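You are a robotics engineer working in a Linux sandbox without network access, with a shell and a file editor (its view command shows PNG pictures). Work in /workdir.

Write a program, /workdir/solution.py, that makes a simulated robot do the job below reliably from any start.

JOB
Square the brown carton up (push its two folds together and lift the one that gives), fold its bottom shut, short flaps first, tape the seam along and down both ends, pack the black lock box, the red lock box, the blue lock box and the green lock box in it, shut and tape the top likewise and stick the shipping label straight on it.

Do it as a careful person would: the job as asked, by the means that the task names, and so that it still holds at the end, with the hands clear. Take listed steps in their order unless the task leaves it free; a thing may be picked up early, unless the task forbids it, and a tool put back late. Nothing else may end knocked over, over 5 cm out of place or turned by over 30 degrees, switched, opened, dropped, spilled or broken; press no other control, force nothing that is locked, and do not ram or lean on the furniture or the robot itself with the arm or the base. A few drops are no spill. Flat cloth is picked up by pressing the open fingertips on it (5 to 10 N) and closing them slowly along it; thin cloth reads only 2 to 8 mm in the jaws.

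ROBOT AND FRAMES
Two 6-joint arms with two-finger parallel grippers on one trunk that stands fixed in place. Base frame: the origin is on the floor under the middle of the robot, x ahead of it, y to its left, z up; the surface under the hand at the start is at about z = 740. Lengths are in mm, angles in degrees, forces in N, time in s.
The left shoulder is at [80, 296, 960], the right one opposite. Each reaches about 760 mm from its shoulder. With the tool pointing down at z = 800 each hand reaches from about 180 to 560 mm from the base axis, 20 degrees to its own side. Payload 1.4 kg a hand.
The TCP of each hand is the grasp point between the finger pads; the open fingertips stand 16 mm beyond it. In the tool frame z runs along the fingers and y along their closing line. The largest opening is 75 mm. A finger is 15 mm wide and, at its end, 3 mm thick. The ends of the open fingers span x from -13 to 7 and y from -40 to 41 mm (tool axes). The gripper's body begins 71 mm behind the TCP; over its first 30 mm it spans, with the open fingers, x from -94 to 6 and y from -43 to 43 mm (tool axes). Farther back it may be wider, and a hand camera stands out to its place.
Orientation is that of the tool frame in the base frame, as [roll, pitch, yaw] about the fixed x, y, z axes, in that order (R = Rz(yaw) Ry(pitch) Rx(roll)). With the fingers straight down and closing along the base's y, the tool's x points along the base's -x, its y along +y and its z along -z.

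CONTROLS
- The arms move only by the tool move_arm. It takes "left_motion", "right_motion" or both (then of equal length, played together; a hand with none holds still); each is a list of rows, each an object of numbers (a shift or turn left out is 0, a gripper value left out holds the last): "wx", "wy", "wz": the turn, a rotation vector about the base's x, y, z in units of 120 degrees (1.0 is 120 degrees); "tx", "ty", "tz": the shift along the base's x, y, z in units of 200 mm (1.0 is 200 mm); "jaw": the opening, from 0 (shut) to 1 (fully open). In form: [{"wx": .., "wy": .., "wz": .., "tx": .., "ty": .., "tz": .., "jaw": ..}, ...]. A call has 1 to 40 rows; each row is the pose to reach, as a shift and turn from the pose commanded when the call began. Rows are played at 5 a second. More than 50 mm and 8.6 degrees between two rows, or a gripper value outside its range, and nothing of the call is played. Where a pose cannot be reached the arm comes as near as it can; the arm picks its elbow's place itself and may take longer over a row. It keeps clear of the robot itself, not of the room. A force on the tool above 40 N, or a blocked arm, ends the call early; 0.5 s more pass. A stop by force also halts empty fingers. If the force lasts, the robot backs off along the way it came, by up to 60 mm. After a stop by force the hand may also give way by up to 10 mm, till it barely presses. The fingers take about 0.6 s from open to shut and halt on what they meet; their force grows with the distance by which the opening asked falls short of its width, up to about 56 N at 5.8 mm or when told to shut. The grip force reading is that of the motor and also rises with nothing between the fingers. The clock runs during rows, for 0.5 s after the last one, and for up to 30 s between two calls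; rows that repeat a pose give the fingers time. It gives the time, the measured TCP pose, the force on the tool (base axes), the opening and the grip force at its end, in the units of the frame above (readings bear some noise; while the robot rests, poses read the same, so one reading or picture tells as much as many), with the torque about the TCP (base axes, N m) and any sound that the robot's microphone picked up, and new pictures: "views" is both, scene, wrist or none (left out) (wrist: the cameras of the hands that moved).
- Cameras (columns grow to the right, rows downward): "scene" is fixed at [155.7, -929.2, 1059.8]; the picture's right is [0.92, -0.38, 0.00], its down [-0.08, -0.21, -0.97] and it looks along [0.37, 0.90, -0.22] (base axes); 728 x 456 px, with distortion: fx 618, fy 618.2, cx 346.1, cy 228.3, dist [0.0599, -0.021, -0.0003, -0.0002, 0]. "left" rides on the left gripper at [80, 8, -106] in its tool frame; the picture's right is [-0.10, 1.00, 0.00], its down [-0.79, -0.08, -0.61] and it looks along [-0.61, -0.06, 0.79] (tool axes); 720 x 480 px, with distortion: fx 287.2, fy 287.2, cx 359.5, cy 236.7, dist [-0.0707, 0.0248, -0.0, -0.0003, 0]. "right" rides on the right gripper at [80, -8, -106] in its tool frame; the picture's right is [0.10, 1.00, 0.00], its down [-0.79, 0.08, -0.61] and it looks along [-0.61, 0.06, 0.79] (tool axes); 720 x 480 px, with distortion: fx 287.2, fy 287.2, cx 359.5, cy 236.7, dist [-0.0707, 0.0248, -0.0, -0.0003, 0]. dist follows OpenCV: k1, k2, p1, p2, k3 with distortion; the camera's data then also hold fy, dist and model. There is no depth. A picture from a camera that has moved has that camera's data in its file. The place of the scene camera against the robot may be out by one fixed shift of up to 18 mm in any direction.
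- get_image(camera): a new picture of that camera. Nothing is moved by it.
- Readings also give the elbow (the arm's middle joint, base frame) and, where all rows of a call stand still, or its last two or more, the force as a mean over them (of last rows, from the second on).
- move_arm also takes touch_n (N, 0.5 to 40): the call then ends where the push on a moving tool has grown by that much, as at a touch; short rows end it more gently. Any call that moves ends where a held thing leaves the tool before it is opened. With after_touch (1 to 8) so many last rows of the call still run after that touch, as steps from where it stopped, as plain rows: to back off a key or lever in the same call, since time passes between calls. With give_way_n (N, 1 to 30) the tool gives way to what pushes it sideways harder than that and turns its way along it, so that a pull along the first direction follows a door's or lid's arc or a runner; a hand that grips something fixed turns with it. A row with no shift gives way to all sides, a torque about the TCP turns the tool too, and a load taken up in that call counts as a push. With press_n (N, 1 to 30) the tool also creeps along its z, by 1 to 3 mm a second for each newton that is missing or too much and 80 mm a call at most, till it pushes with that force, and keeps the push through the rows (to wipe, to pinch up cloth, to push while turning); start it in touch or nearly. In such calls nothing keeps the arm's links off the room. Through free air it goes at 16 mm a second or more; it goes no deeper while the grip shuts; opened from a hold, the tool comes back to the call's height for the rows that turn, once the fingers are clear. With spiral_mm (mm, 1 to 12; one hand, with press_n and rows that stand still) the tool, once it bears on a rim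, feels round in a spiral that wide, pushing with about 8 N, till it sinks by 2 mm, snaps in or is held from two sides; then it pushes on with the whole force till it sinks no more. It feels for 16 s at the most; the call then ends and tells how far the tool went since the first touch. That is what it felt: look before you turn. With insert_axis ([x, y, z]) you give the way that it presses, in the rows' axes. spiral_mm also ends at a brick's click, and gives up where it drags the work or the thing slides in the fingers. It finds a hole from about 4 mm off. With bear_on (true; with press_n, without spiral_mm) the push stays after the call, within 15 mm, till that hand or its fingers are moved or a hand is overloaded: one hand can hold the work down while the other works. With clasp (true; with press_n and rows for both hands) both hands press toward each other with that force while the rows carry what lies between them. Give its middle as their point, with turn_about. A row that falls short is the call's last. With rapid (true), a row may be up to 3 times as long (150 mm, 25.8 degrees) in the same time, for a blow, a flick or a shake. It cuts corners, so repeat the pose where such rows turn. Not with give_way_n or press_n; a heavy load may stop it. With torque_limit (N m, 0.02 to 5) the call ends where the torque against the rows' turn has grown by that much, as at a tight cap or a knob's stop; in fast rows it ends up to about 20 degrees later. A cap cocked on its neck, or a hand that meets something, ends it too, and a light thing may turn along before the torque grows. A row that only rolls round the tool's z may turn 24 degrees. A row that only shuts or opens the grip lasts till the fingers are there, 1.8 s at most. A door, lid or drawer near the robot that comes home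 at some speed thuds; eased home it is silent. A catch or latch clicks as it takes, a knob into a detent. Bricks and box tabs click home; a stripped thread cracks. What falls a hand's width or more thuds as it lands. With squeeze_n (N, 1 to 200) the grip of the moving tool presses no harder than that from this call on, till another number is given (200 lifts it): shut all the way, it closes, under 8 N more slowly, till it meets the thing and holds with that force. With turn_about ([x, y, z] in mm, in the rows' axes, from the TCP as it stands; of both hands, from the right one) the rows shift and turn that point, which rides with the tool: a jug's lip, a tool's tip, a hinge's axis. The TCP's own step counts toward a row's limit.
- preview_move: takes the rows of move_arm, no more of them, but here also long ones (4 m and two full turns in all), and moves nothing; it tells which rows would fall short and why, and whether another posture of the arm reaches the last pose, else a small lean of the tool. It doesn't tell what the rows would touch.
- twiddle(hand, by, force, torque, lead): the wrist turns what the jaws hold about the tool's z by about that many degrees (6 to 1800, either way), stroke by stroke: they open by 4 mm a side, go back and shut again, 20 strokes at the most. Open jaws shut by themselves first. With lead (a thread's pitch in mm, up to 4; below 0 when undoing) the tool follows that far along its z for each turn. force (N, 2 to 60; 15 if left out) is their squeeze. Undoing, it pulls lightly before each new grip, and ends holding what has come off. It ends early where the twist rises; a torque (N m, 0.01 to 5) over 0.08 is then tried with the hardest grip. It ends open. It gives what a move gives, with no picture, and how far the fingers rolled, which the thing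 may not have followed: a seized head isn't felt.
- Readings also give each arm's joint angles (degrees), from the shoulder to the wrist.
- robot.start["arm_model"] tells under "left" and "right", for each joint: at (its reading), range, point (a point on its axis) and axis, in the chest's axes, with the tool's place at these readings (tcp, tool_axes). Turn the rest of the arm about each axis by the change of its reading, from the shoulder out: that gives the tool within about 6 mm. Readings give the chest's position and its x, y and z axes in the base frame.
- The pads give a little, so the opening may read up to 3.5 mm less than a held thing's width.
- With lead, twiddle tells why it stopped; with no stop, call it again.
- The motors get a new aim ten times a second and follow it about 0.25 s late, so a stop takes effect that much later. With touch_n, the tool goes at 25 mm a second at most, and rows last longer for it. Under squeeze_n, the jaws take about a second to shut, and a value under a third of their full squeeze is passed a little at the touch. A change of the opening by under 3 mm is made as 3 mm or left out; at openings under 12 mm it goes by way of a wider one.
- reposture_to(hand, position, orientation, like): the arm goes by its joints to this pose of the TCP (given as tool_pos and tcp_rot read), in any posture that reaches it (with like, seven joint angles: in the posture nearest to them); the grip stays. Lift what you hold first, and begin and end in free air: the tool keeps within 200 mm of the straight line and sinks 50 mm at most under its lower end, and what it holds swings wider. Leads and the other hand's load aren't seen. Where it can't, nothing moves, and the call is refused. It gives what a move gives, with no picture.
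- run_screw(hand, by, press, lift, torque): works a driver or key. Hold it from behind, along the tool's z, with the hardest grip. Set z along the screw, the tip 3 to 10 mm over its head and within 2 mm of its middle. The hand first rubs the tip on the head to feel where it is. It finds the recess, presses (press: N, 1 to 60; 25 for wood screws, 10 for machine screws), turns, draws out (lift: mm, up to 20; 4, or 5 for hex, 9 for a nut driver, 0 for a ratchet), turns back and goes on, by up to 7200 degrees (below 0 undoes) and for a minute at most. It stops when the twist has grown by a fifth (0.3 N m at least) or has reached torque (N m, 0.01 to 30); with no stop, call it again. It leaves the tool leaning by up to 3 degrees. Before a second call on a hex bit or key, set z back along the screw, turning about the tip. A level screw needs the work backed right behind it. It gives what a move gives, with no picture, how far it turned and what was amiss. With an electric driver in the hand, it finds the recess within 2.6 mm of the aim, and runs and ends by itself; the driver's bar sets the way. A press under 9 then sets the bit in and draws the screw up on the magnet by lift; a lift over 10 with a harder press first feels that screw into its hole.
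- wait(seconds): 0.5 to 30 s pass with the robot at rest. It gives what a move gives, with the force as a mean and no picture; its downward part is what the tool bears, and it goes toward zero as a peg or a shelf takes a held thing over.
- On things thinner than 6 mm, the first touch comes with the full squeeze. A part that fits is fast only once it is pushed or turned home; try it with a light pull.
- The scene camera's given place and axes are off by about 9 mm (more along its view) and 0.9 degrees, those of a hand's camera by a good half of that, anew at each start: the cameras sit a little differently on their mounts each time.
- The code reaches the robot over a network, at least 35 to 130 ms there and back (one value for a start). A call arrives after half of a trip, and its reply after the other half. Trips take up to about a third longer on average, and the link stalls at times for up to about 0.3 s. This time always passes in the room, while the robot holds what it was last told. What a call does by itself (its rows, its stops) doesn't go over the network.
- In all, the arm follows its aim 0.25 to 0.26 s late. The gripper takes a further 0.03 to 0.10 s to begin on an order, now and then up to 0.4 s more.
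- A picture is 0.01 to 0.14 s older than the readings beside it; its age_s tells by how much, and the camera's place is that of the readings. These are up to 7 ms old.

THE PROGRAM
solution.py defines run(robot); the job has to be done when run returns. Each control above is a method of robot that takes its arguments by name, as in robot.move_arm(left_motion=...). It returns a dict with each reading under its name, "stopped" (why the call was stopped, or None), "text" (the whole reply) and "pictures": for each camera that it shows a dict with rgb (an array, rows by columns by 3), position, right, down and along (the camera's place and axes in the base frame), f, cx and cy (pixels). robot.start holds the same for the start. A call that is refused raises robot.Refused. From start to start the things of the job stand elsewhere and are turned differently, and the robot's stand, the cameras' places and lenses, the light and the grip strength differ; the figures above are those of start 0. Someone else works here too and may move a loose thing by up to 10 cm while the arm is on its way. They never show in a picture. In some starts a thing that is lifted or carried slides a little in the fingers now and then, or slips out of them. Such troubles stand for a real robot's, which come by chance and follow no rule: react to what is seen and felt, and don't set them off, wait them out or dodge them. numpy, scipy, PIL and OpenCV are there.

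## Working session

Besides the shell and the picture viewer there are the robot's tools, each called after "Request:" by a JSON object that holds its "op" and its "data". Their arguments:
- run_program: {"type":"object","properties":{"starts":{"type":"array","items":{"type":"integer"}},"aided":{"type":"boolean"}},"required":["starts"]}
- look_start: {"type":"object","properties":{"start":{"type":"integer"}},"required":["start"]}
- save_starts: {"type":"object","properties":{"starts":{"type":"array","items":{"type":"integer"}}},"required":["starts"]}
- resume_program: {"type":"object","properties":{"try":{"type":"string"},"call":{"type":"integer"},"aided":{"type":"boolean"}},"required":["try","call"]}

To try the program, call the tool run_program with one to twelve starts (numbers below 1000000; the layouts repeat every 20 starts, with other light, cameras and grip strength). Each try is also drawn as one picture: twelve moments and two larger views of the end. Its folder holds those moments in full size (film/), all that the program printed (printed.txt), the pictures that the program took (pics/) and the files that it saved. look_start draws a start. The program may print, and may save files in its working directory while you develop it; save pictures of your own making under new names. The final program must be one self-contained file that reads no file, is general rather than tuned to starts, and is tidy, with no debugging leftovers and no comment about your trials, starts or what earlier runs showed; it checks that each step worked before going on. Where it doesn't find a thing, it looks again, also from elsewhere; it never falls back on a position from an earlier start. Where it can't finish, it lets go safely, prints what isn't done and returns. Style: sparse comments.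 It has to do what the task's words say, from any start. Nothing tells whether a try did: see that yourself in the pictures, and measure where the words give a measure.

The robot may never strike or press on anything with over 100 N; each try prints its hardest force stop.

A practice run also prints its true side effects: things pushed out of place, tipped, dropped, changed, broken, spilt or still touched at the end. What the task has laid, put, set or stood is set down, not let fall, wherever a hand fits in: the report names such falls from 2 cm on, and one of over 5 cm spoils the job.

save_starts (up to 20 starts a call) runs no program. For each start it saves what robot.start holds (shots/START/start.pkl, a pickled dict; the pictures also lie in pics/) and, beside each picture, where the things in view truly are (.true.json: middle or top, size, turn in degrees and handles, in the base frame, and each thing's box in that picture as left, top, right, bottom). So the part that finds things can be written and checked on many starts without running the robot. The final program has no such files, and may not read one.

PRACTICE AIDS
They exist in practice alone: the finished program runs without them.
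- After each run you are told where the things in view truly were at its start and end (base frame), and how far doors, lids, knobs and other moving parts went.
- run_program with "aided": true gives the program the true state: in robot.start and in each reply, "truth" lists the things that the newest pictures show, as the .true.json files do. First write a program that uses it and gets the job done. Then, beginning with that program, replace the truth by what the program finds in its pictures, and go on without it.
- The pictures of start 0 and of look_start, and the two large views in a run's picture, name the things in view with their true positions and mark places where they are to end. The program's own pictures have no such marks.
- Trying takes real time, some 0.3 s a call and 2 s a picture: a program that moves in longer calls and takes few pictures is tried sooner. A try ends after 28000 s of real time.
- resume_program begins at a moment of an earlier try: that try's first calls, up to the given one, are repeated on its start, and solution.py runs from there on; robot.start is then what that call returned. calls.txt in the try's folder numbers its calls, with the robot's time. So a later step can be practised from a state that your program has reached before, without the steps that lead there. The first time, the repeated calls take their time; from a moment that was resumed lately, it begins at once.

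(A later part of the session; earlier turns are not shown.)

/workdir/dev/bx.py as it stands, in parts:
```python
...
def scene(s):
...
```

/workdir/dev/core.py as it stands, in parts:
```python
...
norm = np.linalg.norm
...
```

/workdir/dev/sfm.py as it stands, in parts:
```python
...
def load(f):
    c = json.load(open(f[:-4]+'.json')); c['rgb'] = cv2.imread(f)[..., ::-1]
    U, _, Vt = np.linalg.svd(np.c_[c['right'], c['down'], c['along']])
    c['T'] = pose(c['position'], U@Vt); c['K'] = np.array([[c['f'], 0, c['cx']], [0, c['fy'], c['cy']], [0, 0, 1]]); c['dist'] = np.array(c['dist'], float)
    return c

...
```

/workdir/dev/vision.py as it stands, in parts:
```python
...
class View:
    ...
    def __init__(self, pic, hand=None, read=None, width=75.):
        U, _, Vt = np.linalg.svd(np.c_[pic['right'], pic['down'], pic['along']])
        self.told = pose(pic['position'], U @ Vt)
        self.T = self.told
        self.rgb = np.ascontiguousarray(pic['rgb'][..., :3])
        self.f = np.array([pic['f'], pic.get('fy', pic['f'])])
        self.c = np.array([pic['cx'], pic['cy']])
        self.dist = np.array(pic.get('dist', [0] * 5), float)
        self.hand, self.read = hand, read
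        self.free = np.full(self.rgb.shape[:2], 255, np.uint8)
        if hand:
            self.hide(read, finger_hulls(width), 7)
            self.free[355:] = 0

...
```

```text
truly, at the start (base frame, mm): brown carton middle [449.0, -12.0, 742.0], turned -90.0 degrees; black lock box middle [455.0, 172.0, 758.0], turned 76.0 degrees; brown carton inside top [410.0, -12.0, 818.0], turned -90.0 degrees; red lock box middle [367.0, 295.0, 758.0], turned 22.0 degrees; blue lock box middle [587.0, 175.0, 758.0], turned -74.0 degrees; green lock box middle [517.0, 300.0, 758.0], turned -6.0 degrees; shipping label middle [691.0, 159.0, 815.0], turned -93.0 degrees; brown carton front bottom flap middle [366.0, -11.0, 742.0], turned to 0.0 degrees (shut 90.0, open 0.0); brown carton left bottom flap middle [370.0, 24.0, 748.0], turned to 0.0 degrees (shut 90.0, open 0.0); brown carton back bottom flap middle [365.0, -161.0, 751.0], turned to 0.0 degrees (shut 90.0, open 0.0); brown carton right bottom flap middle [368.0, -196.0, 744.0], turned to -0.0 degrees (shut 90.0, open 0.0); brown carton left wall middle [450.0, 23.0, 748.0], turned to 2.0 degrees (shut 90.0, open 0.0); brown carton back wall middle [449.0, -162.0, 751.0], turned to 178.0 degrees (shut 90.0, open 0.0); brown carton right wall middle [448.0, -197.0, 744.0], turned to 2.0 degrees (shut 90.0, open 0.0); brown carton left top flap middle [530.0, 23.0, 748.0], turned to 0.0 degrees (shut 90.0, open 0.0); brown carton front top flap middle [533.0, -12.0, 742.0], turned to 0.0 degrees (shut 90.0, open 0.0)
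truly, at the end (base frame, mm): brown carton middle [491.0, -98.0, 787.0], turned -51.0 degrees; shipping label middle [413.0, -174.0, 835.0], turned -141.0 degrees; brown carton back top flap middle [402.0, -171.0, 833.0], turned to 90.3 degrees (shut 90.0, open 0.0); brown carton back wall middle [372.0, -195.0, 787.0], turned to 90.3 degrees (shut 90.0, open 0.0); brown carton right top flap middle [478.0, -204.0, 829.0], turned to 89.9 degrees (shut 90.0, open 0.0); brown carton left top flap middle [385.0, -89.0, 829.0], turned to 89.9 degrees (shut 90.0, open 0.0); brown carton back bottom flap middle [402.0, -171.0, 742.0], turned to 90.0 degrees (shut 90.0, open 0.0); brown carton front top flap middle [462.0, -122.0, 833.0], turned to 90.2 degrees (shut 90.0, open 0.0); brown carton right wall middle [502.0, -233.0, 787.0], turned to 89.7 degrees (shut 90.0, open 0.0); brown carton left wall middle [361.0, -59.0, 787.0], turned to 89.7 degrees (shut 90.0, open 0.0); blue tape gun middle [493.0, -388.0, 769.0], turned 1.0 degrees
truly, parts that move: brown carton front bottom flap turns from 90 (shut) to 0 (open) degrees: 0 at the start, -6.5 to 90.3 on the way, 90 at the end; brown carton left bottom flap turns from 90 (shut) to 0 (open) degrees: 0 at the start, 0 to 118.8 on the way, 89.7 at the end; brown carton back bottom flap turns from 90 (shut) to 0 (open) degrees: 0 at the start, -14 to 90.3 on the way, 90 at the end; brown carton right bottom flap turns from 90 (shut) to 0 (open) degrees: -0 at the start, -0 to 120.3 on the way, 89.7 at the end; brown carton left wall turns from 90 (shut) to 0 (open) degrees: 2 at the start, 2 to 91.4 on the way, 89.7 at the end; brown carton back wall turns from 90 (shut) to 0 (open) degrees: 178 at the start, 45.3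 to 178 on the way, 90.3 at the end; brown carton right wall turns from 90 (shut) to 0 (open) degrees: 2 at the start, 2 to 134.7 on the way, 89.7 at the end; brown carton left top flap turns from 90 (shut) to 0 (open) degrees: 0 at the start, 0 to 117 on the way, 89.9 at the end

start 324: the program ran to its end; ended at 1038 s after 464 calls; force stops 0; side effects: none; picture: runs/103_start324/film.png
truly, at the start (base frame, mm): brown carton middle [309.0, -85.0, 742.0], turned -95.0 degrees; black lock box middle [288.0, 162.0, 758.0], turned 129.0 degrees; brown carton inside top [269.0, -81.0, 818.0], turned -95.0 degrees; red lock box middle [255.0, 291.0, 758.0], turned -107.0 degrees; blue lock box middle [433.0, 168.0, 758.0], turned 39.0 degrees; green lock box middle [371.0, 320.0, 758.0], turned -83.0 degrees; shipping label middle [622.0, 162.0, 815.0], turned -58.0 degrees; brown carton left wall middle [312.0, -50.0, 748.0], turned to 2.0 degrees (shut 90.0, open 0.0); brown carton left bottom flap middle [232.0, -42.0, 748.0], turned to 0.0 degrees (shut 90.0, open 0.0); brown carton front bottom flap middle [225.0, -77.0, 742.0], turned to 0.0 degrees (shut 90.0, open 0.0); brown carton left top flap middle [391.0, -57.0, 748.0], turned to 0.0 degrees (shut 90.0, open 0.0); brown carton front top flap middle [392.0, -93.0, 742.0], turned to 0.0 degrees (shut 90.0, open 0.0); brown carton back wall middle [294.0, -234.0, 751.0], turned to 178.0 degrees (shut 90.0, open 0.0); brown carton back bottom flap middle [211.0, -226.0, 751.0], turned to 0.0 degrees (shut 90.0, open 0.0); brown carton back top flap middle [378.0, -242.0, 751.0], turned to 0.0 degrees (shut 90.0, open 0.0); brown carton right bottom flap middle [212.0, -262.0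, 744.0], turned to -0.0 degrees (shut 90.0, open 0.0)
truly, at the end (base frame, mm): brown carton middle [464.0, -95.0, 787.0], turned -51.0 degrees; shipping label middle [385.0, -169.0, 835.0], turned -141.0 degrees; brown carton back top flap middle [374.0, -168.0, 833.0], turned to 90.2 degrees (shut 90.0, open 0.0); brown carton back wall middle [344.0, -192.0, 787.0], turned to 90.2 degrees (shut 90.0, open 0.0); blue tape gun middle [387.0, -430.0, 769.0], turned 9.0 degrees; brown carton right top flap middle [450.0, -201.0, 829.0], turned to 89.9 degrees (shut 90.0, open 0.0); brown carton left top flap middle [358.0, -86.0, 829.0], turned to 89.9 degrees (shut 90.0, open 0.0); brown carton back bottom flap middle [374.0, -168.0, 742.0], turned to 90.0 degrees (shut 90.0, open 0.0); brown carton right wall middle [475.0, -230.0, 787.0], turned to 89.8 degrees (shut 90.0, open 0.0); brown carton front top flap middle [434.0, -119.0, 833.0], turned to 90.2 degrees (shut 90.0, open 0.0); brown carton left wall middle [333.0, -57.0, 787.0], turned to 89.8 degrees (shut 90.0, open 0.0)
truly, parts that move: brown carton left wall turns from 90 (shut) to 0 (open) degrees: 2 at the start, 2 to 133.2 on the way, 89.8 at the end; brown carton left bottom flap turns from 90 (shut) to 0 (open) degrees: 0 at the start, 0 to 119.7 on the way, 89.7 at the end; brown carton front bottom flap turns from 90 (shut) to 0 (open) degrees: 0 at the start, -2 to 90.3 on the way, 90 at the end; brown carton left top flap turns from 90 (shut) to 0 (open) degrees: 0 at the start, 0 to 119.4 on the way, 89.9 at the end; brown carton front top flap turns from 90 (shut) to 0 (open) degrees: 0 at the start, -15.9 to 90.3 on the way, 90.2 at the end; brown carton back wall turns from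 90 (shut) to 0 (open) degrees: 178 at the start, 46.8 to 178 on the way, 90.2 at the end; brown carton back bottom flap turns from 90 (shut) to 0 (open) degrees: 0 at the start, -13.7 to 90.3 on the way, 90 at the end; brown carton back top flap turns from 90 (shut) to 0 (open) degrees: 0 at the start, -2.8 to 90.3 on the way, 90.2 at the end

start 325: the program ran to its end; ended at 1039 s after 481 calls; force stops 0; side effects: none; picture: runs/103_start325/film.png
truly, at the start (base frame, mm): brown carton middle [379.0, -85.0, 742.0], turned -77.0 degrees; black lock box middle [487.0, 115.0, 758.0], turned 34.0 degrees; brown carton inside top [341.0, -94.0, 818.0], turned -77.0 degrees; red lock box middle [404.0, 296.0, 758.0], turned -128.0 degrees; blue lock box middle [698.0, 78.0, 758.0], turned -35.0 degrees; green lock box middle [550.0, 336.0, 758.0], turned -113.0 degrees; shipping label middle [682.0, 259.0, 815.0], turned -101.0 degrees; brown carton left bottom flap middle [294.0, -69.0, 748.0], turned to 0.0 degrees (shut 90.0, open 0.0); brown carton front bottom flap middle [297.0, -104.0, 742.0], turned to 0.0 degrees (shut 90.0, open 0.0); brown carton left wall middle [371.0, -51.0, 748.0], turned to 2.0 degrees (shut 90.0, open 0.0); brown carton left top flap middle [449.0, -33.0, 748.0], turned to 0.0 degrees (shut 90.0, open 0.0); brown carton back bottom flap middle [331.0, -250.0, 751.0], turned to 0.0 degrees (shut 90.0, open 0.0); brown carton front top flap middle [461.0, -67.0, 742.0], turned to 0.0 degrees (shut 90.0, open 0.0); brown carton back wall middle [412.0, -231.0, 751.0], turned to 178.0 degrees (shut 90.0, open 0.0); brown carton right bottom flap middle [342.0, -283.0, 744.0], turned to -0.0 degrees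 (shut 90.0, open 0.0); brown carton right wall middle [420.0, -266.0, 744.0], turned to 2.0 degrees (shut 90.0, open 0.0)
truly, at the end (base frame, mm): brown carton middle [489.0, -94.0, 787.0], turned -53.0 degrees; shipping label middle [401.0, -164.0, 835.0], turned -143.0 degrees; brown carton back top flap middle [398.0, -165.0, 833.0], turned to 90.2 degrees (shut 90.0, open 0.0); brown carton back wall middle [367.0, -188.0, 787.0], turned to 90.8 degrees (shut 90.0, open 0.0); brown carton right top flap middle [472.0, -200.0, 829.0], turned to 89.9 degrees (shut 90.0, open 0.0); brown carton left top flap middle [384.0, -82.0, 829.0], turned to 89.9 degrees (shut 90.0, open 0.0); brown carton back bottom flap middle [398.0, -165.0, 742.0], turned to 90.0 degrees (shut 90.0, open 0.0); brown carton right wall middle [495.0, -230.0, 787.0], turned to 89.2 degrees (shut 90.0, open 0.0); brown carton front top flap middle [458.0, -117.0, 833.0], turned to 90.2 degrees (shut 90.0, open 0.0); brown carton left wall middle [360.0, -52.0, 787.0], turned to 89.2 degrees (shut 90.0, open 0.0); blue tape gun middle [566.0, -463.0, 769.0], turned 32.0 degrees
truly, parts that move: brown carton left bottom flap turns from 90 (shut) to 0 (open) degrees: 0 at the start, 0 to 123 on the way, 89.7 at the end; brown carton front bottom flap turns from 90 (shut) to 0 (open) degrees: 0 at the start, -4.4 to 90.3 on the way, 90 at the end; brown carton left wall turns from 90 (shut) to 0 (open) degrees: 2 at the start, 2 to 135 on the way, 89.2 at the end; brown carton left top flap turns from 90 (shut) to 0 (open) degrees: 0 at the start, 0 to 121.3 on the way, 89.9 at the end; brown carton back bottom flap turns from 90 (shut) to 0 (open) degrees: 0 at the start, -14.7 to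 90.3 on the way, 90 at the end; brown carton front top flap turns from 90 (shut) to 0 (open) degrees: 0 at the start, -16 to 90.3 on the way, 90.2 at the end; brown carton back wall turns from 90 (shut) to 0 (open) degrees: 178 at the start, 45 to 178 on the way, 90.8 at the end; brown carton right bottom flap turns from 90 (shut) to 0 (open) degrees: -0 at the start, -0 to 120.8 on the way, 89.7 at the end

start 326: the program ran to its end; ended at 1123 s after 498 calls; force stops 0; side effects: none; picture: runs/103_start326/film.png
truly, at the start (base frame, mm): brown carton middle [355.0, -82.0, 742.0], turned -91.0 degrees; black lock box middle [356.0, 122.0, 758.0], turned -10.0 degrees; brown carton inside top [315.0, -81.0, 818.0], turned -91.0 degrees; red lock box middle [367.0, 276.0, 758.0], turned -13.0 degrees; blue lock box middle [634.0, -77.0, 758.0], turned 175.0 degrees; green lock box middle [525.0, 58.0, 758.0], turned -164.0 degrees; shipping label middle [636.0, 149.0, 815.0], turned -98.0 degrees; brown carton left bottom flap middle [276.0, -46.0, 748.0], turned to 0.0 degrees (shut 90.0, open 0.0); brown carton front bottom flap middle [271.0, -81.0, 742.0], turned to 0.0 degrees (shut 90.0, open 0.0); brown carton left wall middle [356.0, -47.0, 748.0], turned to 2.0 degrees (shut 90.0, open 0.0); brown carton back bottom flap middle [269.0, -231.0, 751.0], turned to 0.0 degrees (shut 90.0, open 0.0); brown carton back wall middle [353.0, -232.0, 751.0], turned to 178.0 degrees (shut 90.0, open 0.0); brown carton left top flap middle [435.0, -48.0, 748.0], turned to 0.0 degrees (shut 90.0, open 0.0); brown carton front top flap middle [439.0, -83.0, 742.0], turned to 0.0 degrees (shut 90.0, open 0.0); brown carton right bottom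 flap middle [272.0, -266.0, 744.0], turned to -0.0 degrees (shut 90.0, open 0.0); brown carton right wall middle [352.0, -267.0, 744.0], turned to 2.0 degrees (shut 90.0, open 0.0)
truly, at the end (base frame, mm): brown carton middle [459.0, -92.0, 787.0], turned -49.0 degrees; shipping label middle [383.0, -168.0, 835.0], turned -138.0 degrees; brown carton back top flap middle [372.0, -168.0, 833.0], turned to 90.2 degrees (shut 90.0, open 0.0); brown carton back wall middle [343.0, -193.0, 787.0], turned to 90.3 degrees (shut 90.0, open 0.0); brown carton right top flap middle [450.0, -198.0, 829.0], turned to 89.9 degrees (shut 90.0, open 0.0); brown carton left top flap middle [353.0, -87.0, 829.0], turned to 89.9 degrees (shut 90.0, open 0.0); brown carton back bottom flap middle [372.0, -168.0, 742.0], turned to 90.0 degrees (shut 90.0, open 0.0); brown carton front top flap middle [430.0, -117.0, 833.0], turned to 90.2 degrees (shut 90.0, open 0.0); brown carton right wall middle [475.0, -227.0, 787.0], turned to 89.7 degrees (shut 90.0, open 0.0); brown carton left wall middle [328.0, -58.0, 787.0], turned to 89.7 degrees (shut 90.0, open 0.0); blue tape gun middle [461.0, -526.0, 769.0], turned 7.0 degrees
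truly, parts that move: brown carton left bottom flap turns from 90 (shut) to 0 (open) degrees: 0 at the start, 0 to 122.7 on the way, 89.7 at the end; brown carton front bottom flap turns from 90 (shut) to 0 (open) degrees: 0 at the start, -1.9 to 90.3 on the way, 90 at the end; brown carton left wall turns from 90 (shut) to 0 (open) degrees: 2 at the start, 2 to 135 on the way, 89.7 at the end; brown carton back bottom flap turns from 90 (shut) to 0 (open) degrees: 0 at the start, -14.1 to 90.3 on the way, 90 at the end; brown carton back wall turns from 90 (shut) to 0 (open) degrees: 178 at the start, 45 to 178 on the way, 90.3 at the end; brown carton left top flap turns from 90 (shut) to 0 (open) degrees: 0 at the start, 0 to 118.6 on the way, 89.9 at the end; brown carton front top flap turns from 90 (shut) to 0 (open) degrees: 0 at the start, -15.5 to 90.3 on the way, 90.2 at the end; brown carton right bottom flap turns from 90 (shut) to 0 (open) degrees: -0 at the start, -0 to 120.3 on the way, 89.7 at the end

start 328: the program ran to its end; ended at 1271 s after 573 calls; force stops 0; side effects: none; picture: runs/103_start328/film.png
truly, at the start (base frame, mm): brown carton middle [354.0, -147.0, 742.0], turned -62.0 degrees; black lock box middle [311.0, 46.0, 758.0], turned -171.0 degrees; brown carton inside top [319.0, -166.0, 818.0], turned -62.0 degrees; red lock box middle [310.0, 198.0, 758.0], turned 73.0 degrees; blue lock box middle [492.0, 44.0, 758.0], turned -3.0 degrees; green lock box middle [535.0, 201.0, 758.0], turned 133.0 degrees; shipping label middle [624.0, 54.0, 815.0], turned -89.0 degrees; brown carton left wall middle [337.0, -116.0, 748.0], turned to 2.0 degrees (shut 90.0, open 0.0); brown carton left bottom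 flap middle [267.0, -154.0, 748.0], turned to 0.0 degrees (shut 90.0, open 0.0); brown carton front bottom flap middle [280.0, -187.0, 742.0], turned to 0.0 degrees (shut 90.0, open 0.0); brown carton left top flap middle [407.0, -78.0, 748.0], turned to 0.0 degrees (shut 90.0, open 0.0); brown carton front top flap middle [428.0, -107.0, 742.0], turned to 0.0 degrees (shut 90.0, open 0.0); brown carton back wall middle [425.0, -279.0, 751.0], turned to 178.0 degrees (shut 90.0, open 0.0); brown carton back bottom flap middle [351.0, -319.0, 751.0], turned to 0.0 degrees (shut 90.0, open 0.0); brown carton back top flap middle [499.0, -239.0, 751.0], turned to 0.0 degrees (shut 90.0, open 0.0); brown carton right wall middle [442.0, -310.0, 744.0], turned to 2.0 degrees (shut 90.0, open 0.0)
truly, at the end (base frame, mm): brown carton middle [454.0, -78.0, 787.0], turned -47.0 degrees; shipping label middle [382.0, -158.0, 835.0], turned -136.0 degrees; brown carton back top flap middle [370.0, -158.0, 833.0], turned to 90.2 degrees (shut 90.0, open 0.0); brown carton back wall middle [342.0, -184.0, 787.0], turned to 90.4 degrees (shut 90.0, open 0.0); brown carton right top flap middle [448.0, -185.0, 829.0], turned to 89.9 degrees (shut 90.0, open 0.0); brown carton left top flap middle [348.0, -77.0, 829.0], turned to 89.9 degrees (shut 90.0, open 0.0); brown carton back bottom flap middle [370.0, -158.0, 742.0], turned to 90.0 degrees (shut 90.0, open 0.0); brown carton right wall middle [475.0, -213.0, 787.0], turned to 89.6 degrees (shut 90.0, open 0.0); brown carton front top flap middle [426.0, -104.0, 833.0], turned to 90.2 degrees (shut 90.0, open 0.0); brown carton left wall middle [321.0, -50.0, 787.0], turned to 89.6 degrees (shut 90.0, open 0.0); blue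 tape gun middle [442.0, -548.0, 769.0], turned 5.0 degrees
truly, parts that move: brown carton left wall turns from 90 (shut) to 0 (open) degrees: 2 at the start, 2 to 135 on the way, 89.6 at the end; brown carton left bottom flap turns from 90 (shut) to 0 (open) degrees: 0 at the start, 0 to 122.3 on the way, 89.7 at the end; brown carton front bottom flap turns from 90 (shut) to 0 (open) degrees: 0 at the start, -0.1 to 90.3 on the way, 90 at the end; brown carton left top flap turns from 90 (shut) to 0 (open) degrees: 0 at the start, 0 to 118.4 on the way, 89.9 at the end; brown carton front top flap turns from 90 (shut) to 0 (open) degrees: 0 at the start, -16 to 90.3 on the way, 90.2 at the end; brown carton back wall turns from 90 (shut) to 0 (open) degrees: 178 at the start, 45 to 178 on the way, 90.4 at the end; brown carton back bottom flap turns from 90 (shut) to 0 (open) degrees: 0 at the start, -13.4 to 90.3 on the way, 90 at the end; brown carton back top flap turns from 90 (shut) to 0 (open) degrees: 0 at the start, -6.6 to 90.3 on the way, 90.2 at the end
Trouble with packing the boxes: stopped in row 5 (right hand): the held thing left the tool; the commanded pose is now the measured one

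start 330: the program ran to its end; ended at 1092 s after 493 calls; force stops 0; side effects: none; picture: runs/103_start330/film.png
truly, at the start (base frame, mm): brown carton middle [430.0, -65.0, 742.0], turned -90.0 degrees; black lock box middle [611.0, 37.0, 758.0], turned 51.0 degrees; brown carton inside top [390.0, -65.0, 818.0], turned -90.0 degrees; red lock box middle [336.0, 319.0, 758.0], turned -31.0 degrees; blue lock box middle [466.0, 320.0, 758.0], turned 167.0 degrees; green lock box middle [428.0, 144.0, 758.0], turned 33.0 degrees; shipping label middle [625.0, 180.0, 815.0], turned -90.0 degrees; brown carton right bottom flap middle [350.0, -250.0, 744.0], turned to -0.0 degrees (shut 90.0, open 0.0); brown carton back bottom flap middle [346.0, -215.0, 751.0], turned to 0.0 degrees (shut 90.0, open 0.0); brown carton right wall middle [430.0, -250.0, 744.0], turned to 2.0 degrees (shut 90.0, open 0.0); blue tape gun middle [514.0, -446.0, 769.0], turned 10.0 degrees; brown carton back wall middle [430.0, -215.0, 751.0], turned to 178.0 degrees (shut 90.0, open 0.0); brown carton right top flap middle [510.0, -250.0, 744.0], turned to -0.0 degrees (shut 90.0, open 0.0); brown carton back top flap middle [514.0, -215.0, 751.0], turned to 0.0 degrees (shut 90.0, open 0.0); brown carton left bottom flap middle [350.0, -30.0, 748.0], turned to 0.0 degrees (shut 90.0, open 0.0); brown carton left wall middle [430.0, -30.0, 748.0], turned to 2.0 degrees (shut 90.0, open 0.0)
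truly, at the end (base frame, mm): brown carton middle [479.0, -94.0, 787.0], turned -52.0 degrees; shipping label middle [398.0, -167.0, 835.0], turned -143.0 degrees; brown carton back top flap middle [388.0, -165.0, 833.0], turned to 90.2 degrees (shut 90.0, open 0.0); brown carton back wall middle [358.0, -189.0, 787.0], turned to 90.2 degrees (shut 90.0, open 0.0); brown carton right top flap middle [464.0, -199.0, 829.0], turned to 89.9 degrees (shut 90.0, open 0.0); brown carton left top flap middle [373.0, -83.0, 829.0], turned to 89.9 degrees (shut 90.0, open 0.0); brown carton back bottom flap middle [388.0, -165.0, 742.0], turned to 90.0 degrees (shut 90.0, open 0.0); brown carton right wall middle [487.0, -230.0, 787.0], turned to 89.8 degrees (shut 90.0, open 0.0); brown carton front top flap middle [449.0, -117.0, 833.0], turned to 90.2 degrees (shut 90.0, open 0.0); brown carton left wall middle [350.0, -53.0, 787.0], turned to 89.8 degrees (shut 90.0, open 0.0); blue tape gun middle [511.0, -444.0, 769.0], turned 10.0 degrees
truly, parts that move: brown carton right bottom flap turns from 90 (shut) to 0 (open) degrees: -0 at the start, -0 to 121.3 on the way, 89.7 at the end; brown carton back bottom flap turns from 90 (shut) to 0 (open) degrees: 0 at the start, -13.5 to 90.3 on the way, 90 at the end; brown carton right wall turns from 90 (shut) to 0 (open) degrees: 2 at the start, 2 to 134.9 on the way, 89.8 at the end; brown carton back wall turns from 90 (shut) to 0 (open) degrees: 178 at the start, 45.1 to 178 on the way, 90.2 at the end; brown carton right top flap turns from 90 (shut) to 0 (open) degrees: -0 at the start, -0 to 118.1 on the way, 89.9 at the end; brown carton back top flap turns from 90 (shut) to 0 (open) degrees: 0 at the start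, -1.1 to 90.3 on the way, 90.2 at the end; brown carton left bottom flap turns from 90 (shut) to 0 (open) degrees: 0 at the start, 0 to 121.2 on the way, 89.7 at the end; brown carton left wall turns from 90 (shut) to 0 (open) degrees: 2 at the start, 2 to 91.8 on the way, 89.8 at the end

start 331: the program ran to its end; ended at 1232 s after 532 calls; force stops 0; side effects: none; picture: runs/103_start331/film.png
truly, at the start (base frame, mm): brown carton middle [377.0, -212.0, 742.0], turned -144.0 degrees; black lock box middle [431.0, 20.0, 758.0], turned 5.0 degrees; brown carton inside top [354.0, -181.0, 818.0], turned -144.0 degrees; red lock box middle [532.0, 108.0, 758.0], turned -102.0 degrees; blue lock box middle [521.0, -86.0, 758.0], turned -52.0 degrees; green lock box middle [702.0, 43.0, 758.0], turned 33.0 degrees; shipping label middle [709.0, -85.0, 815.0], turned -144.0 degrees; brown carton left bottom flap middle [358.0, -127.0, 748.0], turned to 0.0 degrees (shut 90.0, open 0.0); brown carton left wall middle [405.0, -192.0, 748.0], turned to 2.0 degrees (shut 90.0, open 0.0); brown carton front bottom flap middle [327.0, -145.0, 742.0], turned to 0.0 degrees (shut 90.0, open 0.0); brown carton left top flap middle [453.0, -256.0, 748.0], turned to 0.0 degrees (shut 90.0, open 0.0); brown carton front top flap middle [427.0, -280.0, 742.0], turned to 0.0 degrees (shut 90.0, open 0.0); brown carton back bottom flap middle [207.0, -234.0, 751.0], turned to 0.0 degrees (shut 90.0, open 0.0); brown carton back wall middle [256.0, -301.0, 751.0], turned to 178.0 degrees (shut 90.0, open 0.0); brown carton back top flap middle [306.0, -369.0, 751.0], turned to 0.0 degrees (shut 90.0, open 0.0); carton leaflet middle [544.0, -434.0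, 873.0], turned -153.0 degrees
truly, at the end (base frame, mm): brown carton middle [470.0, -73.0, 787.0], turned -51.0 degrees; shipping label middle [392.0, -143.0, 835.0], turned -140.0 degrees; brown carton back top flap middle [381.0, -146.0, 833.0], turned to 90.2 degrees (shut 90.0, open 0.0); brown carton back wall middle [351.0, -170.0, 787.0], turned to 90.4 degrees (shut 90.0, open 0.0); brown carton right top flap middle [457.0, -179.0, 829.0], turned to 89.9 degrees (shut 90.0, open 0.0); blue tape gun middle [131.0, -537.0, 769.0], turned -12.0 degrees; brown carton left top flap middle [364.0, -64.0, 829.0], turned to 89.9 degrees (shut 90.0, open 0.0); brown carton right wall middle [481.0, -209.0, 787.0], turned to 89.6 degrees (shut 90.0, open 0.0); brown carton back bottom flap middle [381.0, -146.0, 742.0], turned to 90.0 degrees (shut 90.0, open 0.0); brown carton front top flap middle [440.0, -97.0, 833.0], turned to 90.2 degrees (shut 90.0, open 0.0); carton leaflet middle [544.0, -434.0, 873.0], turned -153.0 degrees; brown carton left wall middle [340.0, -35.0, 787.0], turned to 89.6 degrees (shut 90.0, open 0.0)
truly, parts that move: brown carton left bottom flap turns from 90 (shut) to 0 (open) degrees: 0 at the start, -1 to 119.2 on the way, 89.7 at the end; brown carton left wall turns from 90 (shut) to 0 (open) degrees: 2 at the start, 2 to 135 on the way, 89.6 at the end; brown carton front bottom flap turns from 90 (shut) to 0 (open) degrees: 0 at the start, -2.3 to 90.3 on the way, 90 at the end; brown carton left top flap turns from 90 (shut) to 0 (open) degrees: 0 at the start, 0 to 119.6 on the way, 89.9 at the end; brown carton front top flap turns from 90 (shut) to 0 (open) degrees: 0 at the start, -16 to 90.3 on the way, 90.2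 at the end; brown carton back bottom flap turns from 90 (shut) to 0 (open) degrees: 0 at the start, -11 to 90.3 on the way, 90 at the end; brown carton back wall turns from 90 (shut) to 0 (open) degrees: 178 at the start, 45 to 178 on the way, 90.4 at the end; brown carton back top flap turns from 90 (shut) to 0 (open) degrees: 0 at the start, -1.5 to 90.3 on the way, 90.2 at the end

start 332: the program ran to its end; ended at 1176 s after 549 calls; force stops 0; side effects: none; picture: runs/103_start332/film.png
truly, at the start (base frame, mm): brown carton middle [413.0, -37.0, 742.0], turned -66.0 degrees; black lock box middle [361.0, 239.0, 758.0], turned 33.0 degrees; brown carton inside top [377.0, -53.0, 818.0], turned -66.0 degrees; red lock box middle [391.0, 420.0, 758.0], turned 7.0 degrees; blue lock box middle [494.0, 169.0, 758.0], turned 152.0 degrees; green lock box middle [568.0, 338.0, 758.0], turned -69.0 degrees; shipping label middle [673.0, 209.0, 815.0], turned -86.0 degrees; brown carton left bottom flap middle [326.0, -37.0, 748.0], turned to 0.0 degrees (shut 90.0, open 0.0); brown carton front bottom flap middle [336.0, -70.0, 742.0], turned to 0.0 degrees (shut 90.0, open 0.0); brown carton left wall middle [399.0, -5.0, 748.0], turned to 2.0 degrees (shut 90.0, open 0.0); brown carton left top flap middle [472.0, 27.0, 748.0], turned to 0.0 degrees (shut 90.0, open 0.0); brown carton back bottom flap middle [396.0, -208.0, 751.0], turned to 0.0 degrees (shut 90.0, open 0.0); brown carton front top flap middle [490.0, -3.0, 742.0], turned to 0.0 degrees (shut 90.0, open 0.0); brown carton back wall middle [473.0, -174.0, 751.0], turned to 178.0 degrees (shut 90.0, open 0.0); brown carton right bottom flap middle [414.0, -238.0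, 744.0], turned to -0.0 degrees (shut 90.0, open 0.0); brown carton right wall middle [487.0, -206.0, 744.0], turned to 2.0 degrees (shut 90.0, open 0.0)
truly, at the end (base frame, mm): brown carton middle [480.0, -94.0, 787.0], turned -51.0 degrees; shipping label middle [403.0, -170.0, 835.0], turned -140.0 degrees; brown carton back top flap middle [391.0, -168.0, 833.0], turned to 90.2 degrees (shut 90.0, open 0.0); brown carton back wall middle [361.0, -192.0, 787.0], turned to 90.6 degrees (shut 90.0, open 0.0); brown carton right top flap middle [467.0, -201.0, 829.0], turned to 89.9 degrees (shut 90.0, open 0.0); brown carton left top flap middle [374.0, -86.0, 829.0], turned to 89.9 degrees (shut 90.0, open 0.0); brown carton back bottom flap middle [391.0, -168.0, 742.0], turned to 90.0 degrees (shut 90.0, open 0.0); brown carton right wall middle [491.0, -230.0, 787.0], turned to 89.4 degrees (shut 90.0, open 0.0); brown carton front top flap middle [450.0, -118.0, 833.0], turned to 90.2 degrees (shut 90.0, open 0.0); brown carton left wall middle [350.0, -56.0, 787.0], turned to 89.4 degrees (shut 90.0, open 0.0); blue tape gun middle [486.0, -412.0, 769.0], turned -9.0 degrees
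truly, parts that move: brown carton left bottom flap turns from 90 (shut) to 0 (open) degrees: 0 at the start, 0 to 123.4 on the way, 89.7 at the end; brown carton front bottom flap turns from 90 (shut) to 0 (open) degrees: 0 at the start, -2.4 to 90.3 on the way, 90 at the end; brown carton left wall turns from 90 (shut) to 0 (open) degrees: 2 at the start, 2 to 91.9 on the way, 89.4 at the end; brown carton left top flap turns from 90 (shut) to 0 (open) degrees: 0 at the start, 0 to 119 on the way, 89.9 at the end; brown carton back bottom flap turns from 90 (shut) to 0 (open) degrees: 0 at the start, -15.2 to 90.3 on the way, 90 at the end; brown carton front top flap turns from 90 (shut) to 0 (open) degrees: 0 at the start, -15.9 to 90.3 on the way, 90.2 at the end; brown carton back wall turns from 90 (shut) to 0 (open) degrees: 178 at the start, 45 to 178 on the way, 90.6 at the end; brown carton right bottom flap turns from 90 (shut) to 0 (open) degrees: -0 at the start, -0 to 123.4 on the way, 89.7 at the end

start 339: the program ran to its end; ended at 1279 s after 560 calls; force stops 0; side effects: none; picture: runs/103_start339/film.png
truly, at the start (base frame, mm): brown carton middle [327.0, -166.0, 742.0], turned -119.0 degrees; black lock box middle [467.0, -10.0, 758.0], turned -30.0 degrees; brown carton inside top [292.0, -146.0, 818.0], turned -119.0 degrees; red lock box middle [578.0, 158.0, 758.0], turned -157.0 degrees; blue lock box middle [649.0, 34.0, 758.0], turned -91.0 degrees; green lock box middle [581.0, -233.0, 758.0], turned 19.0 degrees; shipping label middle [676.0, -105.0, 815.0], turned -145.0 degrees; brown carton left wall middle [344.0, -135.0, 748.0], turned to 2.0 degrees (shut 90.0, open 0.0); brown carton front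 top flap middle [400.0, -207.0, 742.0], turned to 0.0 degrees (shut 90.0, open 0.0); brown carton left top flap middle [414.0, -174.0, 748.0], turned to 0.0 degrees (shut 90.0, open 0.0); brown carton back wall middle [254.0, -297.0, 751.0], turned to 178.0 degrees (shut 90.0, open 0.0); brown carton back top flap middle [327.0, -337.0, 751.0], turned to 0.0 degrees (shut 90.0, open 0.0); brown carton front bottom flap middle [254.0, -125.0, 742.0], turned to 0.0 degrees (shut 90.0, open 0.0); brown carton left bottom flap middle [274.0, -96.0, 748.0], turned to 0.0 degrees (shut 90.0, open 0.0); brown carton back bottom flap middle [181.0, -256.0, 751.0], turned to 0.0 degrees (shut 90.0, open 0.0); carton leaflet middle [537.0, -563.0, 873.0], turned -145.0 degrees
truly, at the end (base frame, mm): brown carton middle [466.0, -129.0, 787.0], turned -51.0 degrees; shipping label middle [391.0, -203.0, 835.0], turned -140.0 degrees; brown carton back top flap middle [377.0, -202.0, 833.0], turned to 90.2 degrees (shut 90.0, open 0.0); brown carton back wall middle [347.0, -226.0, 787.0], turned to 90.5 degrees (shut 90.0, open 0.0); brown carton right top flap middle [453.0, -235.0, 829.0], turned to 89.9 degrees (shut 90.0, open 0.0); brown carton left top flap middle [361.0, -120.0, 829.0], turned to 89.9 degrees (shut 90.0, open 0.0); brown carton front top flap middle [437.0, -153.0, 833.0], turned to 90.2 degrees (shut 90.0, open 0.0); brown carton back bottom flap middle [377.0, -202.0, 742.0], turned to 90.0 degrees (shut 90.0, open 0.0); brown carton right wall middle [477.0, -265.0, 787.0], turned to 89.5 degrees (shut 90.0, open 0.0); blue tape gun middle [117.0, -533.0, 769.0], turned -35.0 degrees; brown carton left wall middle [337.0, -90.0, 787.0], turned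 to 89.5 degrees (shut 90.0, open 0.0); carton leaflet middle [537.0, -563.0, 873.0], turned -145.0 degrees
truly, parts that move: brown carton left wall turns from 90 (shut) to 0 (open) degrees: 2 at the start, 2 to 91.9 on the way, 89.5 at the end; brown carton front top flap turns from 90 (shut) to 0 (open) degrees: 0 at the start, -15.7 to 90.3 on the way, 90.2 at the end; brown carton left top flap turns from 90 (shut) to 0 (open) degrees: 0 at the start, 0 to 119 on the way, 89.9 at the end; brown carton back wall turns from 90 (shut) to 0 (open) degrees: 178 at the start, 45 to 178 on the way, 90.5 at the end; brown carton back top flap turns from 90 (shut) to 0 (open) degrees: 0 at the start, -0.9 to 90.3 on the way, 90.2 at the end; brown carton front bottom flap turns from 90 (shut) to 0 (open) degrees: 0 at the start, -13.3 to 90.3 on the way, 90 at the end; brown carton left bottom flap turns from 90 (shut) to 0 (open) degrees: 0 at the start, 0 to 116.6 on the way, 89.7 at the end; brown carton back bottom flap turns from 90 (shut) to 0 (open) degrees: 0 at the start, -12.8 to 90.3 on the way, 90 at the end
```

```bash
cd /workdir; cmp solution.py dev/bak103/solution.py && echo same; ls runs/103_start320/film; ls runs/103_start320/pics | tail -8; ls runs/103_start320/pics | wc -l; for s in 320 321 322 323 324 325 326 328 330 331 332 339; do echo "$s: $(cat runs/103_start$s/printed.txt | cut -c1-110 | tr '\n' ';')"; done; cat dev/mont.py
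```

```text
same
00_0s.png
01_47s.png
02_96s.png
03_138s.png
04_197s.png
05_278s.png
06_345s.png
07_476s.png
08_658s.png
09_856s.png
10_950s.png
11_1061s.png
527_right.json
527_right.png
528_right.json
528_right.png
530_right.json
530_right.png
538_right.json
538_right.png
294
320: 
321: 
322: Trouble with squaring the carton up: stopped in row 4 (left hand): the held thing left the tool; the commanded;Trouble with folding and taping the bottom: stopped in row 40 (right hand): the held thing left the tool; the ;
323: 
324: 
325: 
326: 
328: Trouble with packing the boxes: stopped in row 5 (right hand): the held thing left the tool; the commanded pos;
330: 
331: 
332: 
339: 
import sys, cv2, numpy as np
# mont.py out cols scale [rot] files...
out, cols, sc = sys.argv[1], int(sys.argv[2]), float(sys.argv[3])
fs = sys.argv[4:]
ims = []
for f in fs:
    crop = None
    if '@' in f:
        f, c = f.split('@'); crop = list(map(int, c.split(',')))
    im = cv2.imread(f)
    if im is None: print('missing', f); continue
    if crop: im = im[crop[1]:crop[3], crop[0]:crop[2]]
    im = cv2.resize(im, None, fx=sc, fy=sc, interpolation=cv2.INTER_CUBIC if sc > 1 else cv2.INTER_AREA)
    cv2.putText(im, f.split('/')[-1][:-4] + ' ' + (f.split('/')[-3] if f.count('/') > 1 else ''), (4, 14), 0, 0.45, (0, 255, 255), 1, cv2.LINE_AA)
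    ims.append(im)
H = max(i.shape[0] for i in ims); W = max(i.shape[1] for i in ims)
rows = (len(ims) + cols - 1) // cols
M = np.zeros((rows * H, cols * W, 3), np.uint8)
for k, i in enumerate(ims):
    r, c = divmod(k, cols); M[r*H:r*H+i.shape[0], c*W:c*W+i.shape[1]] = i
cv2.imwrite(out, M)
```

View /workdir/runs/103_start322/film.png

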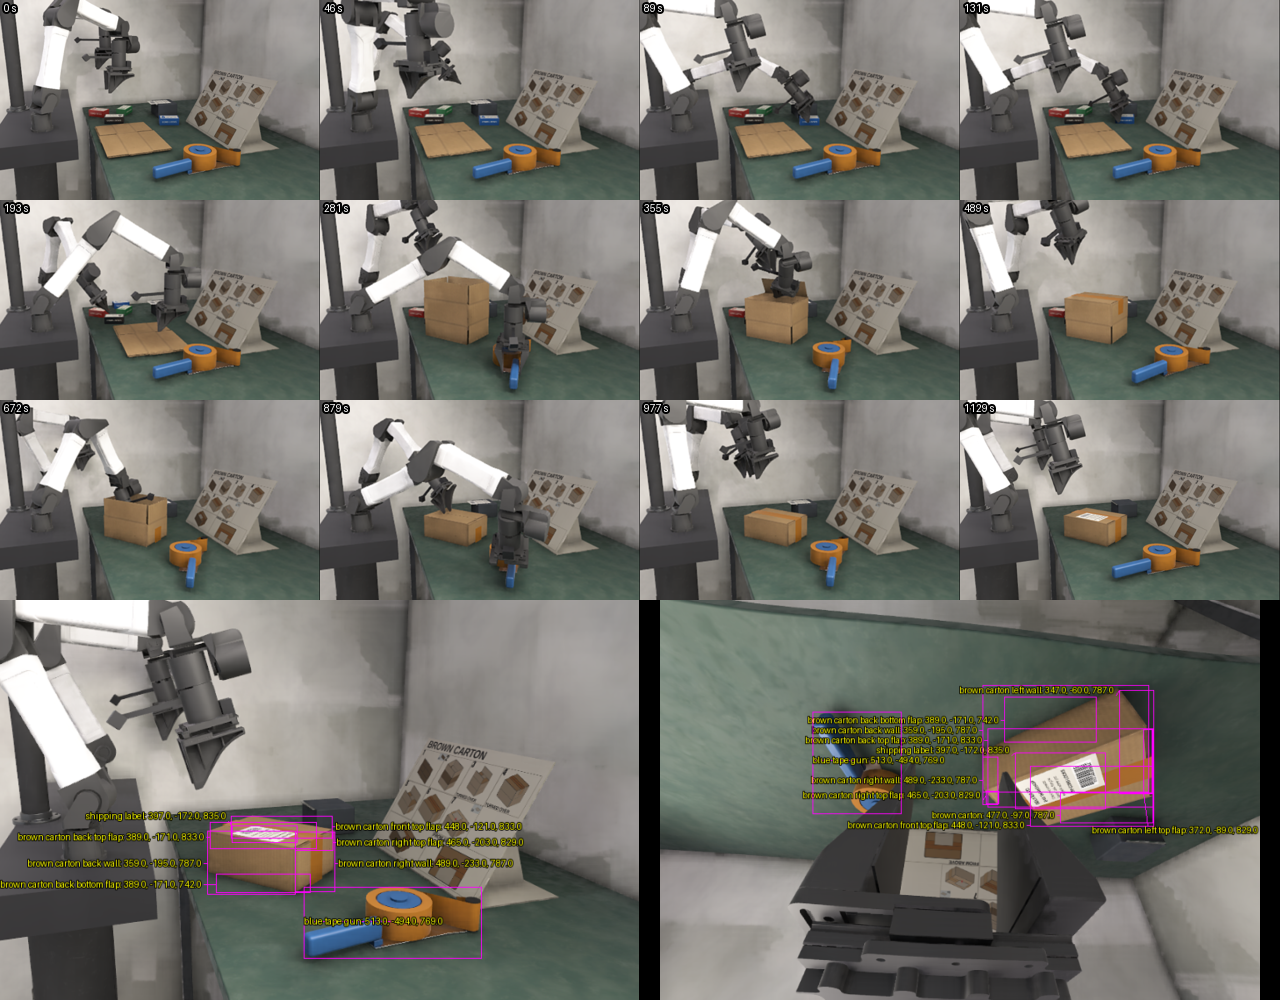

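```bash
cd /workdir; cat runs/103_start320/pics/538_right.json | head -c 700; echo; cat > dev/verify.py <<'E'
# verify.py run start:x,y,yaw ...  rectified views of both end walls and the top at the end of clean runs
import sys, glob, json, cv2, numpy as np
run=sys.argv[1]; rows=[]
def proj(c,P):
    d=P-np.array(c['position']); v=np.stack([d@np.array(c[k]) for k in ('right','down','along')],-1)
    x=v[...,:2]/v[...,2:]; r=(x**2).sum(-1,keepdims=True); k=c.get('dist',[0,0])
    return x*(1+k[0]*r+k[1]*r*r)*c['f']+[c['cx'],c['cy']], v[...,2]
for a in sys.argv[2:]:
    s,p=a.split(':'); x,y,yaw=map(float,p.split(',')); t=np.radians(yaw)
    ex=np.array([np.cos(t),np.sin(t),0]); ey=np.array([-np.sin(t),np.cos(t),0]); ez=np.array([0,0,1.]); C=np.array([x,y,787.])
    fs=sorted(glob.glob(f'runs/{run}_start{s}/pics/*_[lr]*.json'),key=lambda f:int(f.split('/')[-1].split('_')[0]))
    last=int(fs[-1].split('/')[-1].split('_')[0]); tiles=[]
    for name,o,u,v,n,w,h,back in (('far',C+111.5*ey,-ex,-ez,ey,190,130,118),('top',C+48*ez,-ey,-ex,ez,260,180,45)):
        U,V=np.meshgrid(np.linspace(-w/2,w/2,int(w*160/h)),np.linspace(-h/2,h/2,160)); P=o+U[...,None]*u+V[...,None]*v; best=(-1,None)
        for f in fs:
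            if int(f.split('/')[-1].split('_')[0])<last-back: continue
            c=json.load(open(f)); d=np.array(c['position'])-o; px,z=proj(c,P)
            ok=((px[...,0]>0)&(px[...,0]<720)&(px[...,1]>0)&(px[...,1]<290)&(z>0)).mean()
            sc=ok**3*(d@n)/np.linalg.norm(d)**2
            if sc>best[0]: best=(sc,f,px)
        im=cv2.remap(cv2.imread(best[1][:-4]+'png'),best[2].astype(np.float32),None,cv2.INTER_CUBIC)
        cv2.putText(im,f"{s} {name} {best[1].split('/')[-1][:-5]}",(2,11),0,.4,(0,255,255),1); tiles.append(im)
    c=json.load(open(glob.glob(f'runs/{run}_start{s}/pics/*scene.json')[0])); m=proj(c,C)[0].astype(int)
    im=cv2.imread(sorted(glob.glob(f'runs/{run}_start{s}/film/*'))[-1]); im=cv2.resize(im,(728,456))
    tiles.append(cv2.resize(im[m[1]-53:m[1]+54,max(m[0]-75,0):m[0]+85],(240,160),interpolation=cv2.INTER_CUBIC))
    rows.append(np.hstack(tiles))
rows+=[0*rows[0]]*(len(rows)%2)
cv2.imwrite('v/m.png',np.vstack([np.hstack(rows[i:i+2]) for i in range(0,len(rows),2)]))
E
python3 dev/verify.py 103 320:404,-141,39 321:404,-97,39 322:418,-146,39 323:432,-146,39 324:404,-143,39 325:428,-141,37 326:401,-142,41 328:398,-131,43 330:418,-141,38 331:410,-122,39 332:420,-143,39 339:407,-177,39
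```

```text
{"position": [284.6, -366.0, 1023.0], "right": [0.2016, 0.9787, -0.039], "down": [0.6553, -0.1052, 0.7479], "along": [0.7279, -0.1764, -0.6626], "f": 287.2, "cx": 359.5, "cy": 236.7, "fy": 287.2, "dist": [-0.0707, 0.0248, -0.0, -0.0003, 0], "model": "radial", "age_s": 0.017}
```

View /workdir/v/m.png

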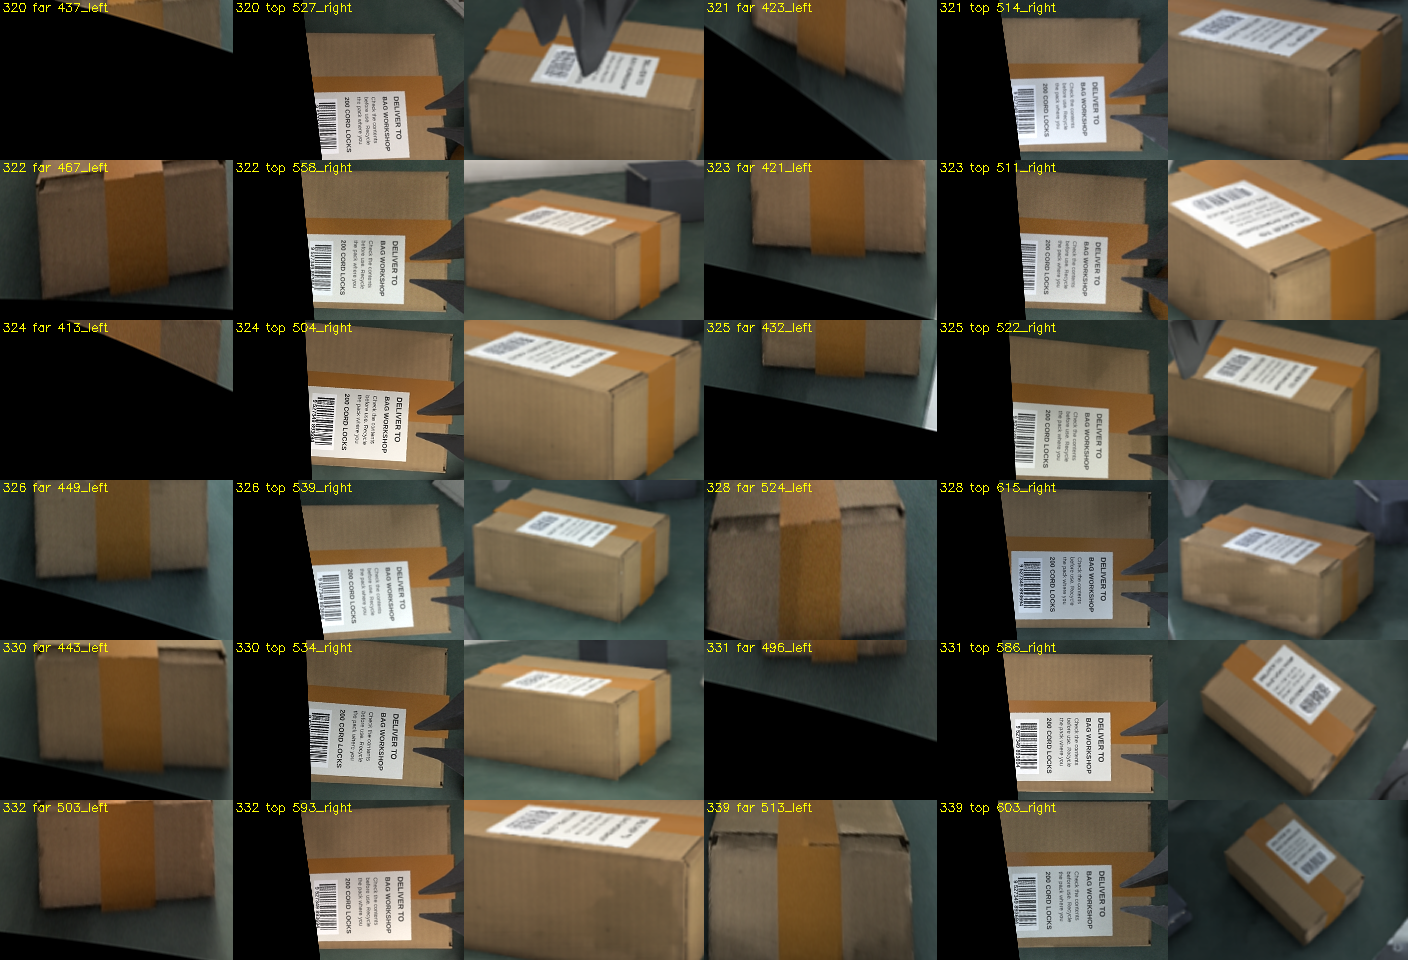

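```bash
cd /workdir; cat > dev/verify.py <<'E'
# verify.py run start:x,y,yaw ...  views of both end walls at the end of clean runs, and of the inside before closing
import sys, glob, json, cv2, numpy as np
run=sys.argv[1]; rows=[]
def proj(c,P):
    d=P-np.array(c['position']); v=np.stack([d@np.array(c[k]) for k in ('right','down','along')],-1)
    x=v[...,:2]/v[...,2:]; r=(x**2).sum(-1,keepdims=True); k=c.get('dist',[0,0])
    return x*(1+k[0]*r+k[1]*r*r)*c['f']+[c['cx'],c['cy']], v[...,2]
num=lambda f:int(f.split('/')[-1].split('_')[0])
for a in sys.argv[2:]:
    s,p=a.split(':'); x,y,yaw=map(float,p.split(',')); t=np.radians(yaw)
    ex=np.array([np.cos(t),np.sin(t),0]); ey=np.array([-np.sin(t),np.cos(t),0]); ez=np.array([0,0,1.]); C=np.array([x,y,787.])
    fs=sorted(glob.glob(f'runs/{run}_start{s}/pics/*_[lr]*.json'),key=num); last=num(fs[-1]); tiles=[]; cams={f:json.load(open(f)) for f in fs}
    for name,o,n in (('far',C+111.5*ey,ey),('near',C-111.5*ey,-ey),('in',C,ez)):
        best=(-9,None)
        for f,c in cams.items():
            d=np.array(c['position'])-o; px,z=proj(c,o)
            if not (40<px[0]<680 and 50<px[1]<330 and z>0): continue
            if name=='in':
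                if not (last-230<num(f)<last-120 and d@n/np.linalg.norm(d)>.93): continue
                sc=num(f)
            else:
                if num(f)<last-105: continue
                sc=(d@n)/np.linalg.norm(d)
            if sc>best[0]: best=(sc,f,px,np.linalg.norm(d))
        if best[1] is None: tiles.append(np.zeros((160,230,3),np.uint8)); continue
        k=115/(287*(105 if name!='in' else 150)/best[3])
        im=cv2.warpAffine(cv2.imread(best[1][:-4]+'png'),np.array([[k,0,115-k*best[2][0]],[0,k,80-k*(best[2][1]-12)]]),(230,160),flags=cv2.INTER_CUBIC)
        cv2.putText(im,f"{s} {name} {best[1].split('/')[-1][:-5]}",(2,11),0,.4,(0,255,255),1); tiles.append(im)
    rows.append(np.hstack(tiles))
rows+=[0*rows[0]]*(len(rows)%2)
cv2.imwrite('v/m.png',np.vstack([np.hstack(rows[i:i+2]) for i in range(0,len(rows),2)]))
E
python3 dev/verify.py 103 320:404,-141,39 321:404,-97,39 322:418,-146,39 323:432,-146,39 324:404,-143,39 325:428,-141,37 326:401,-142,41 328:398,-131,43 330:418,-141,38 331:410,-122,39 332:420,-143,39 339:407,-177,39
```

```text
(no output)
```

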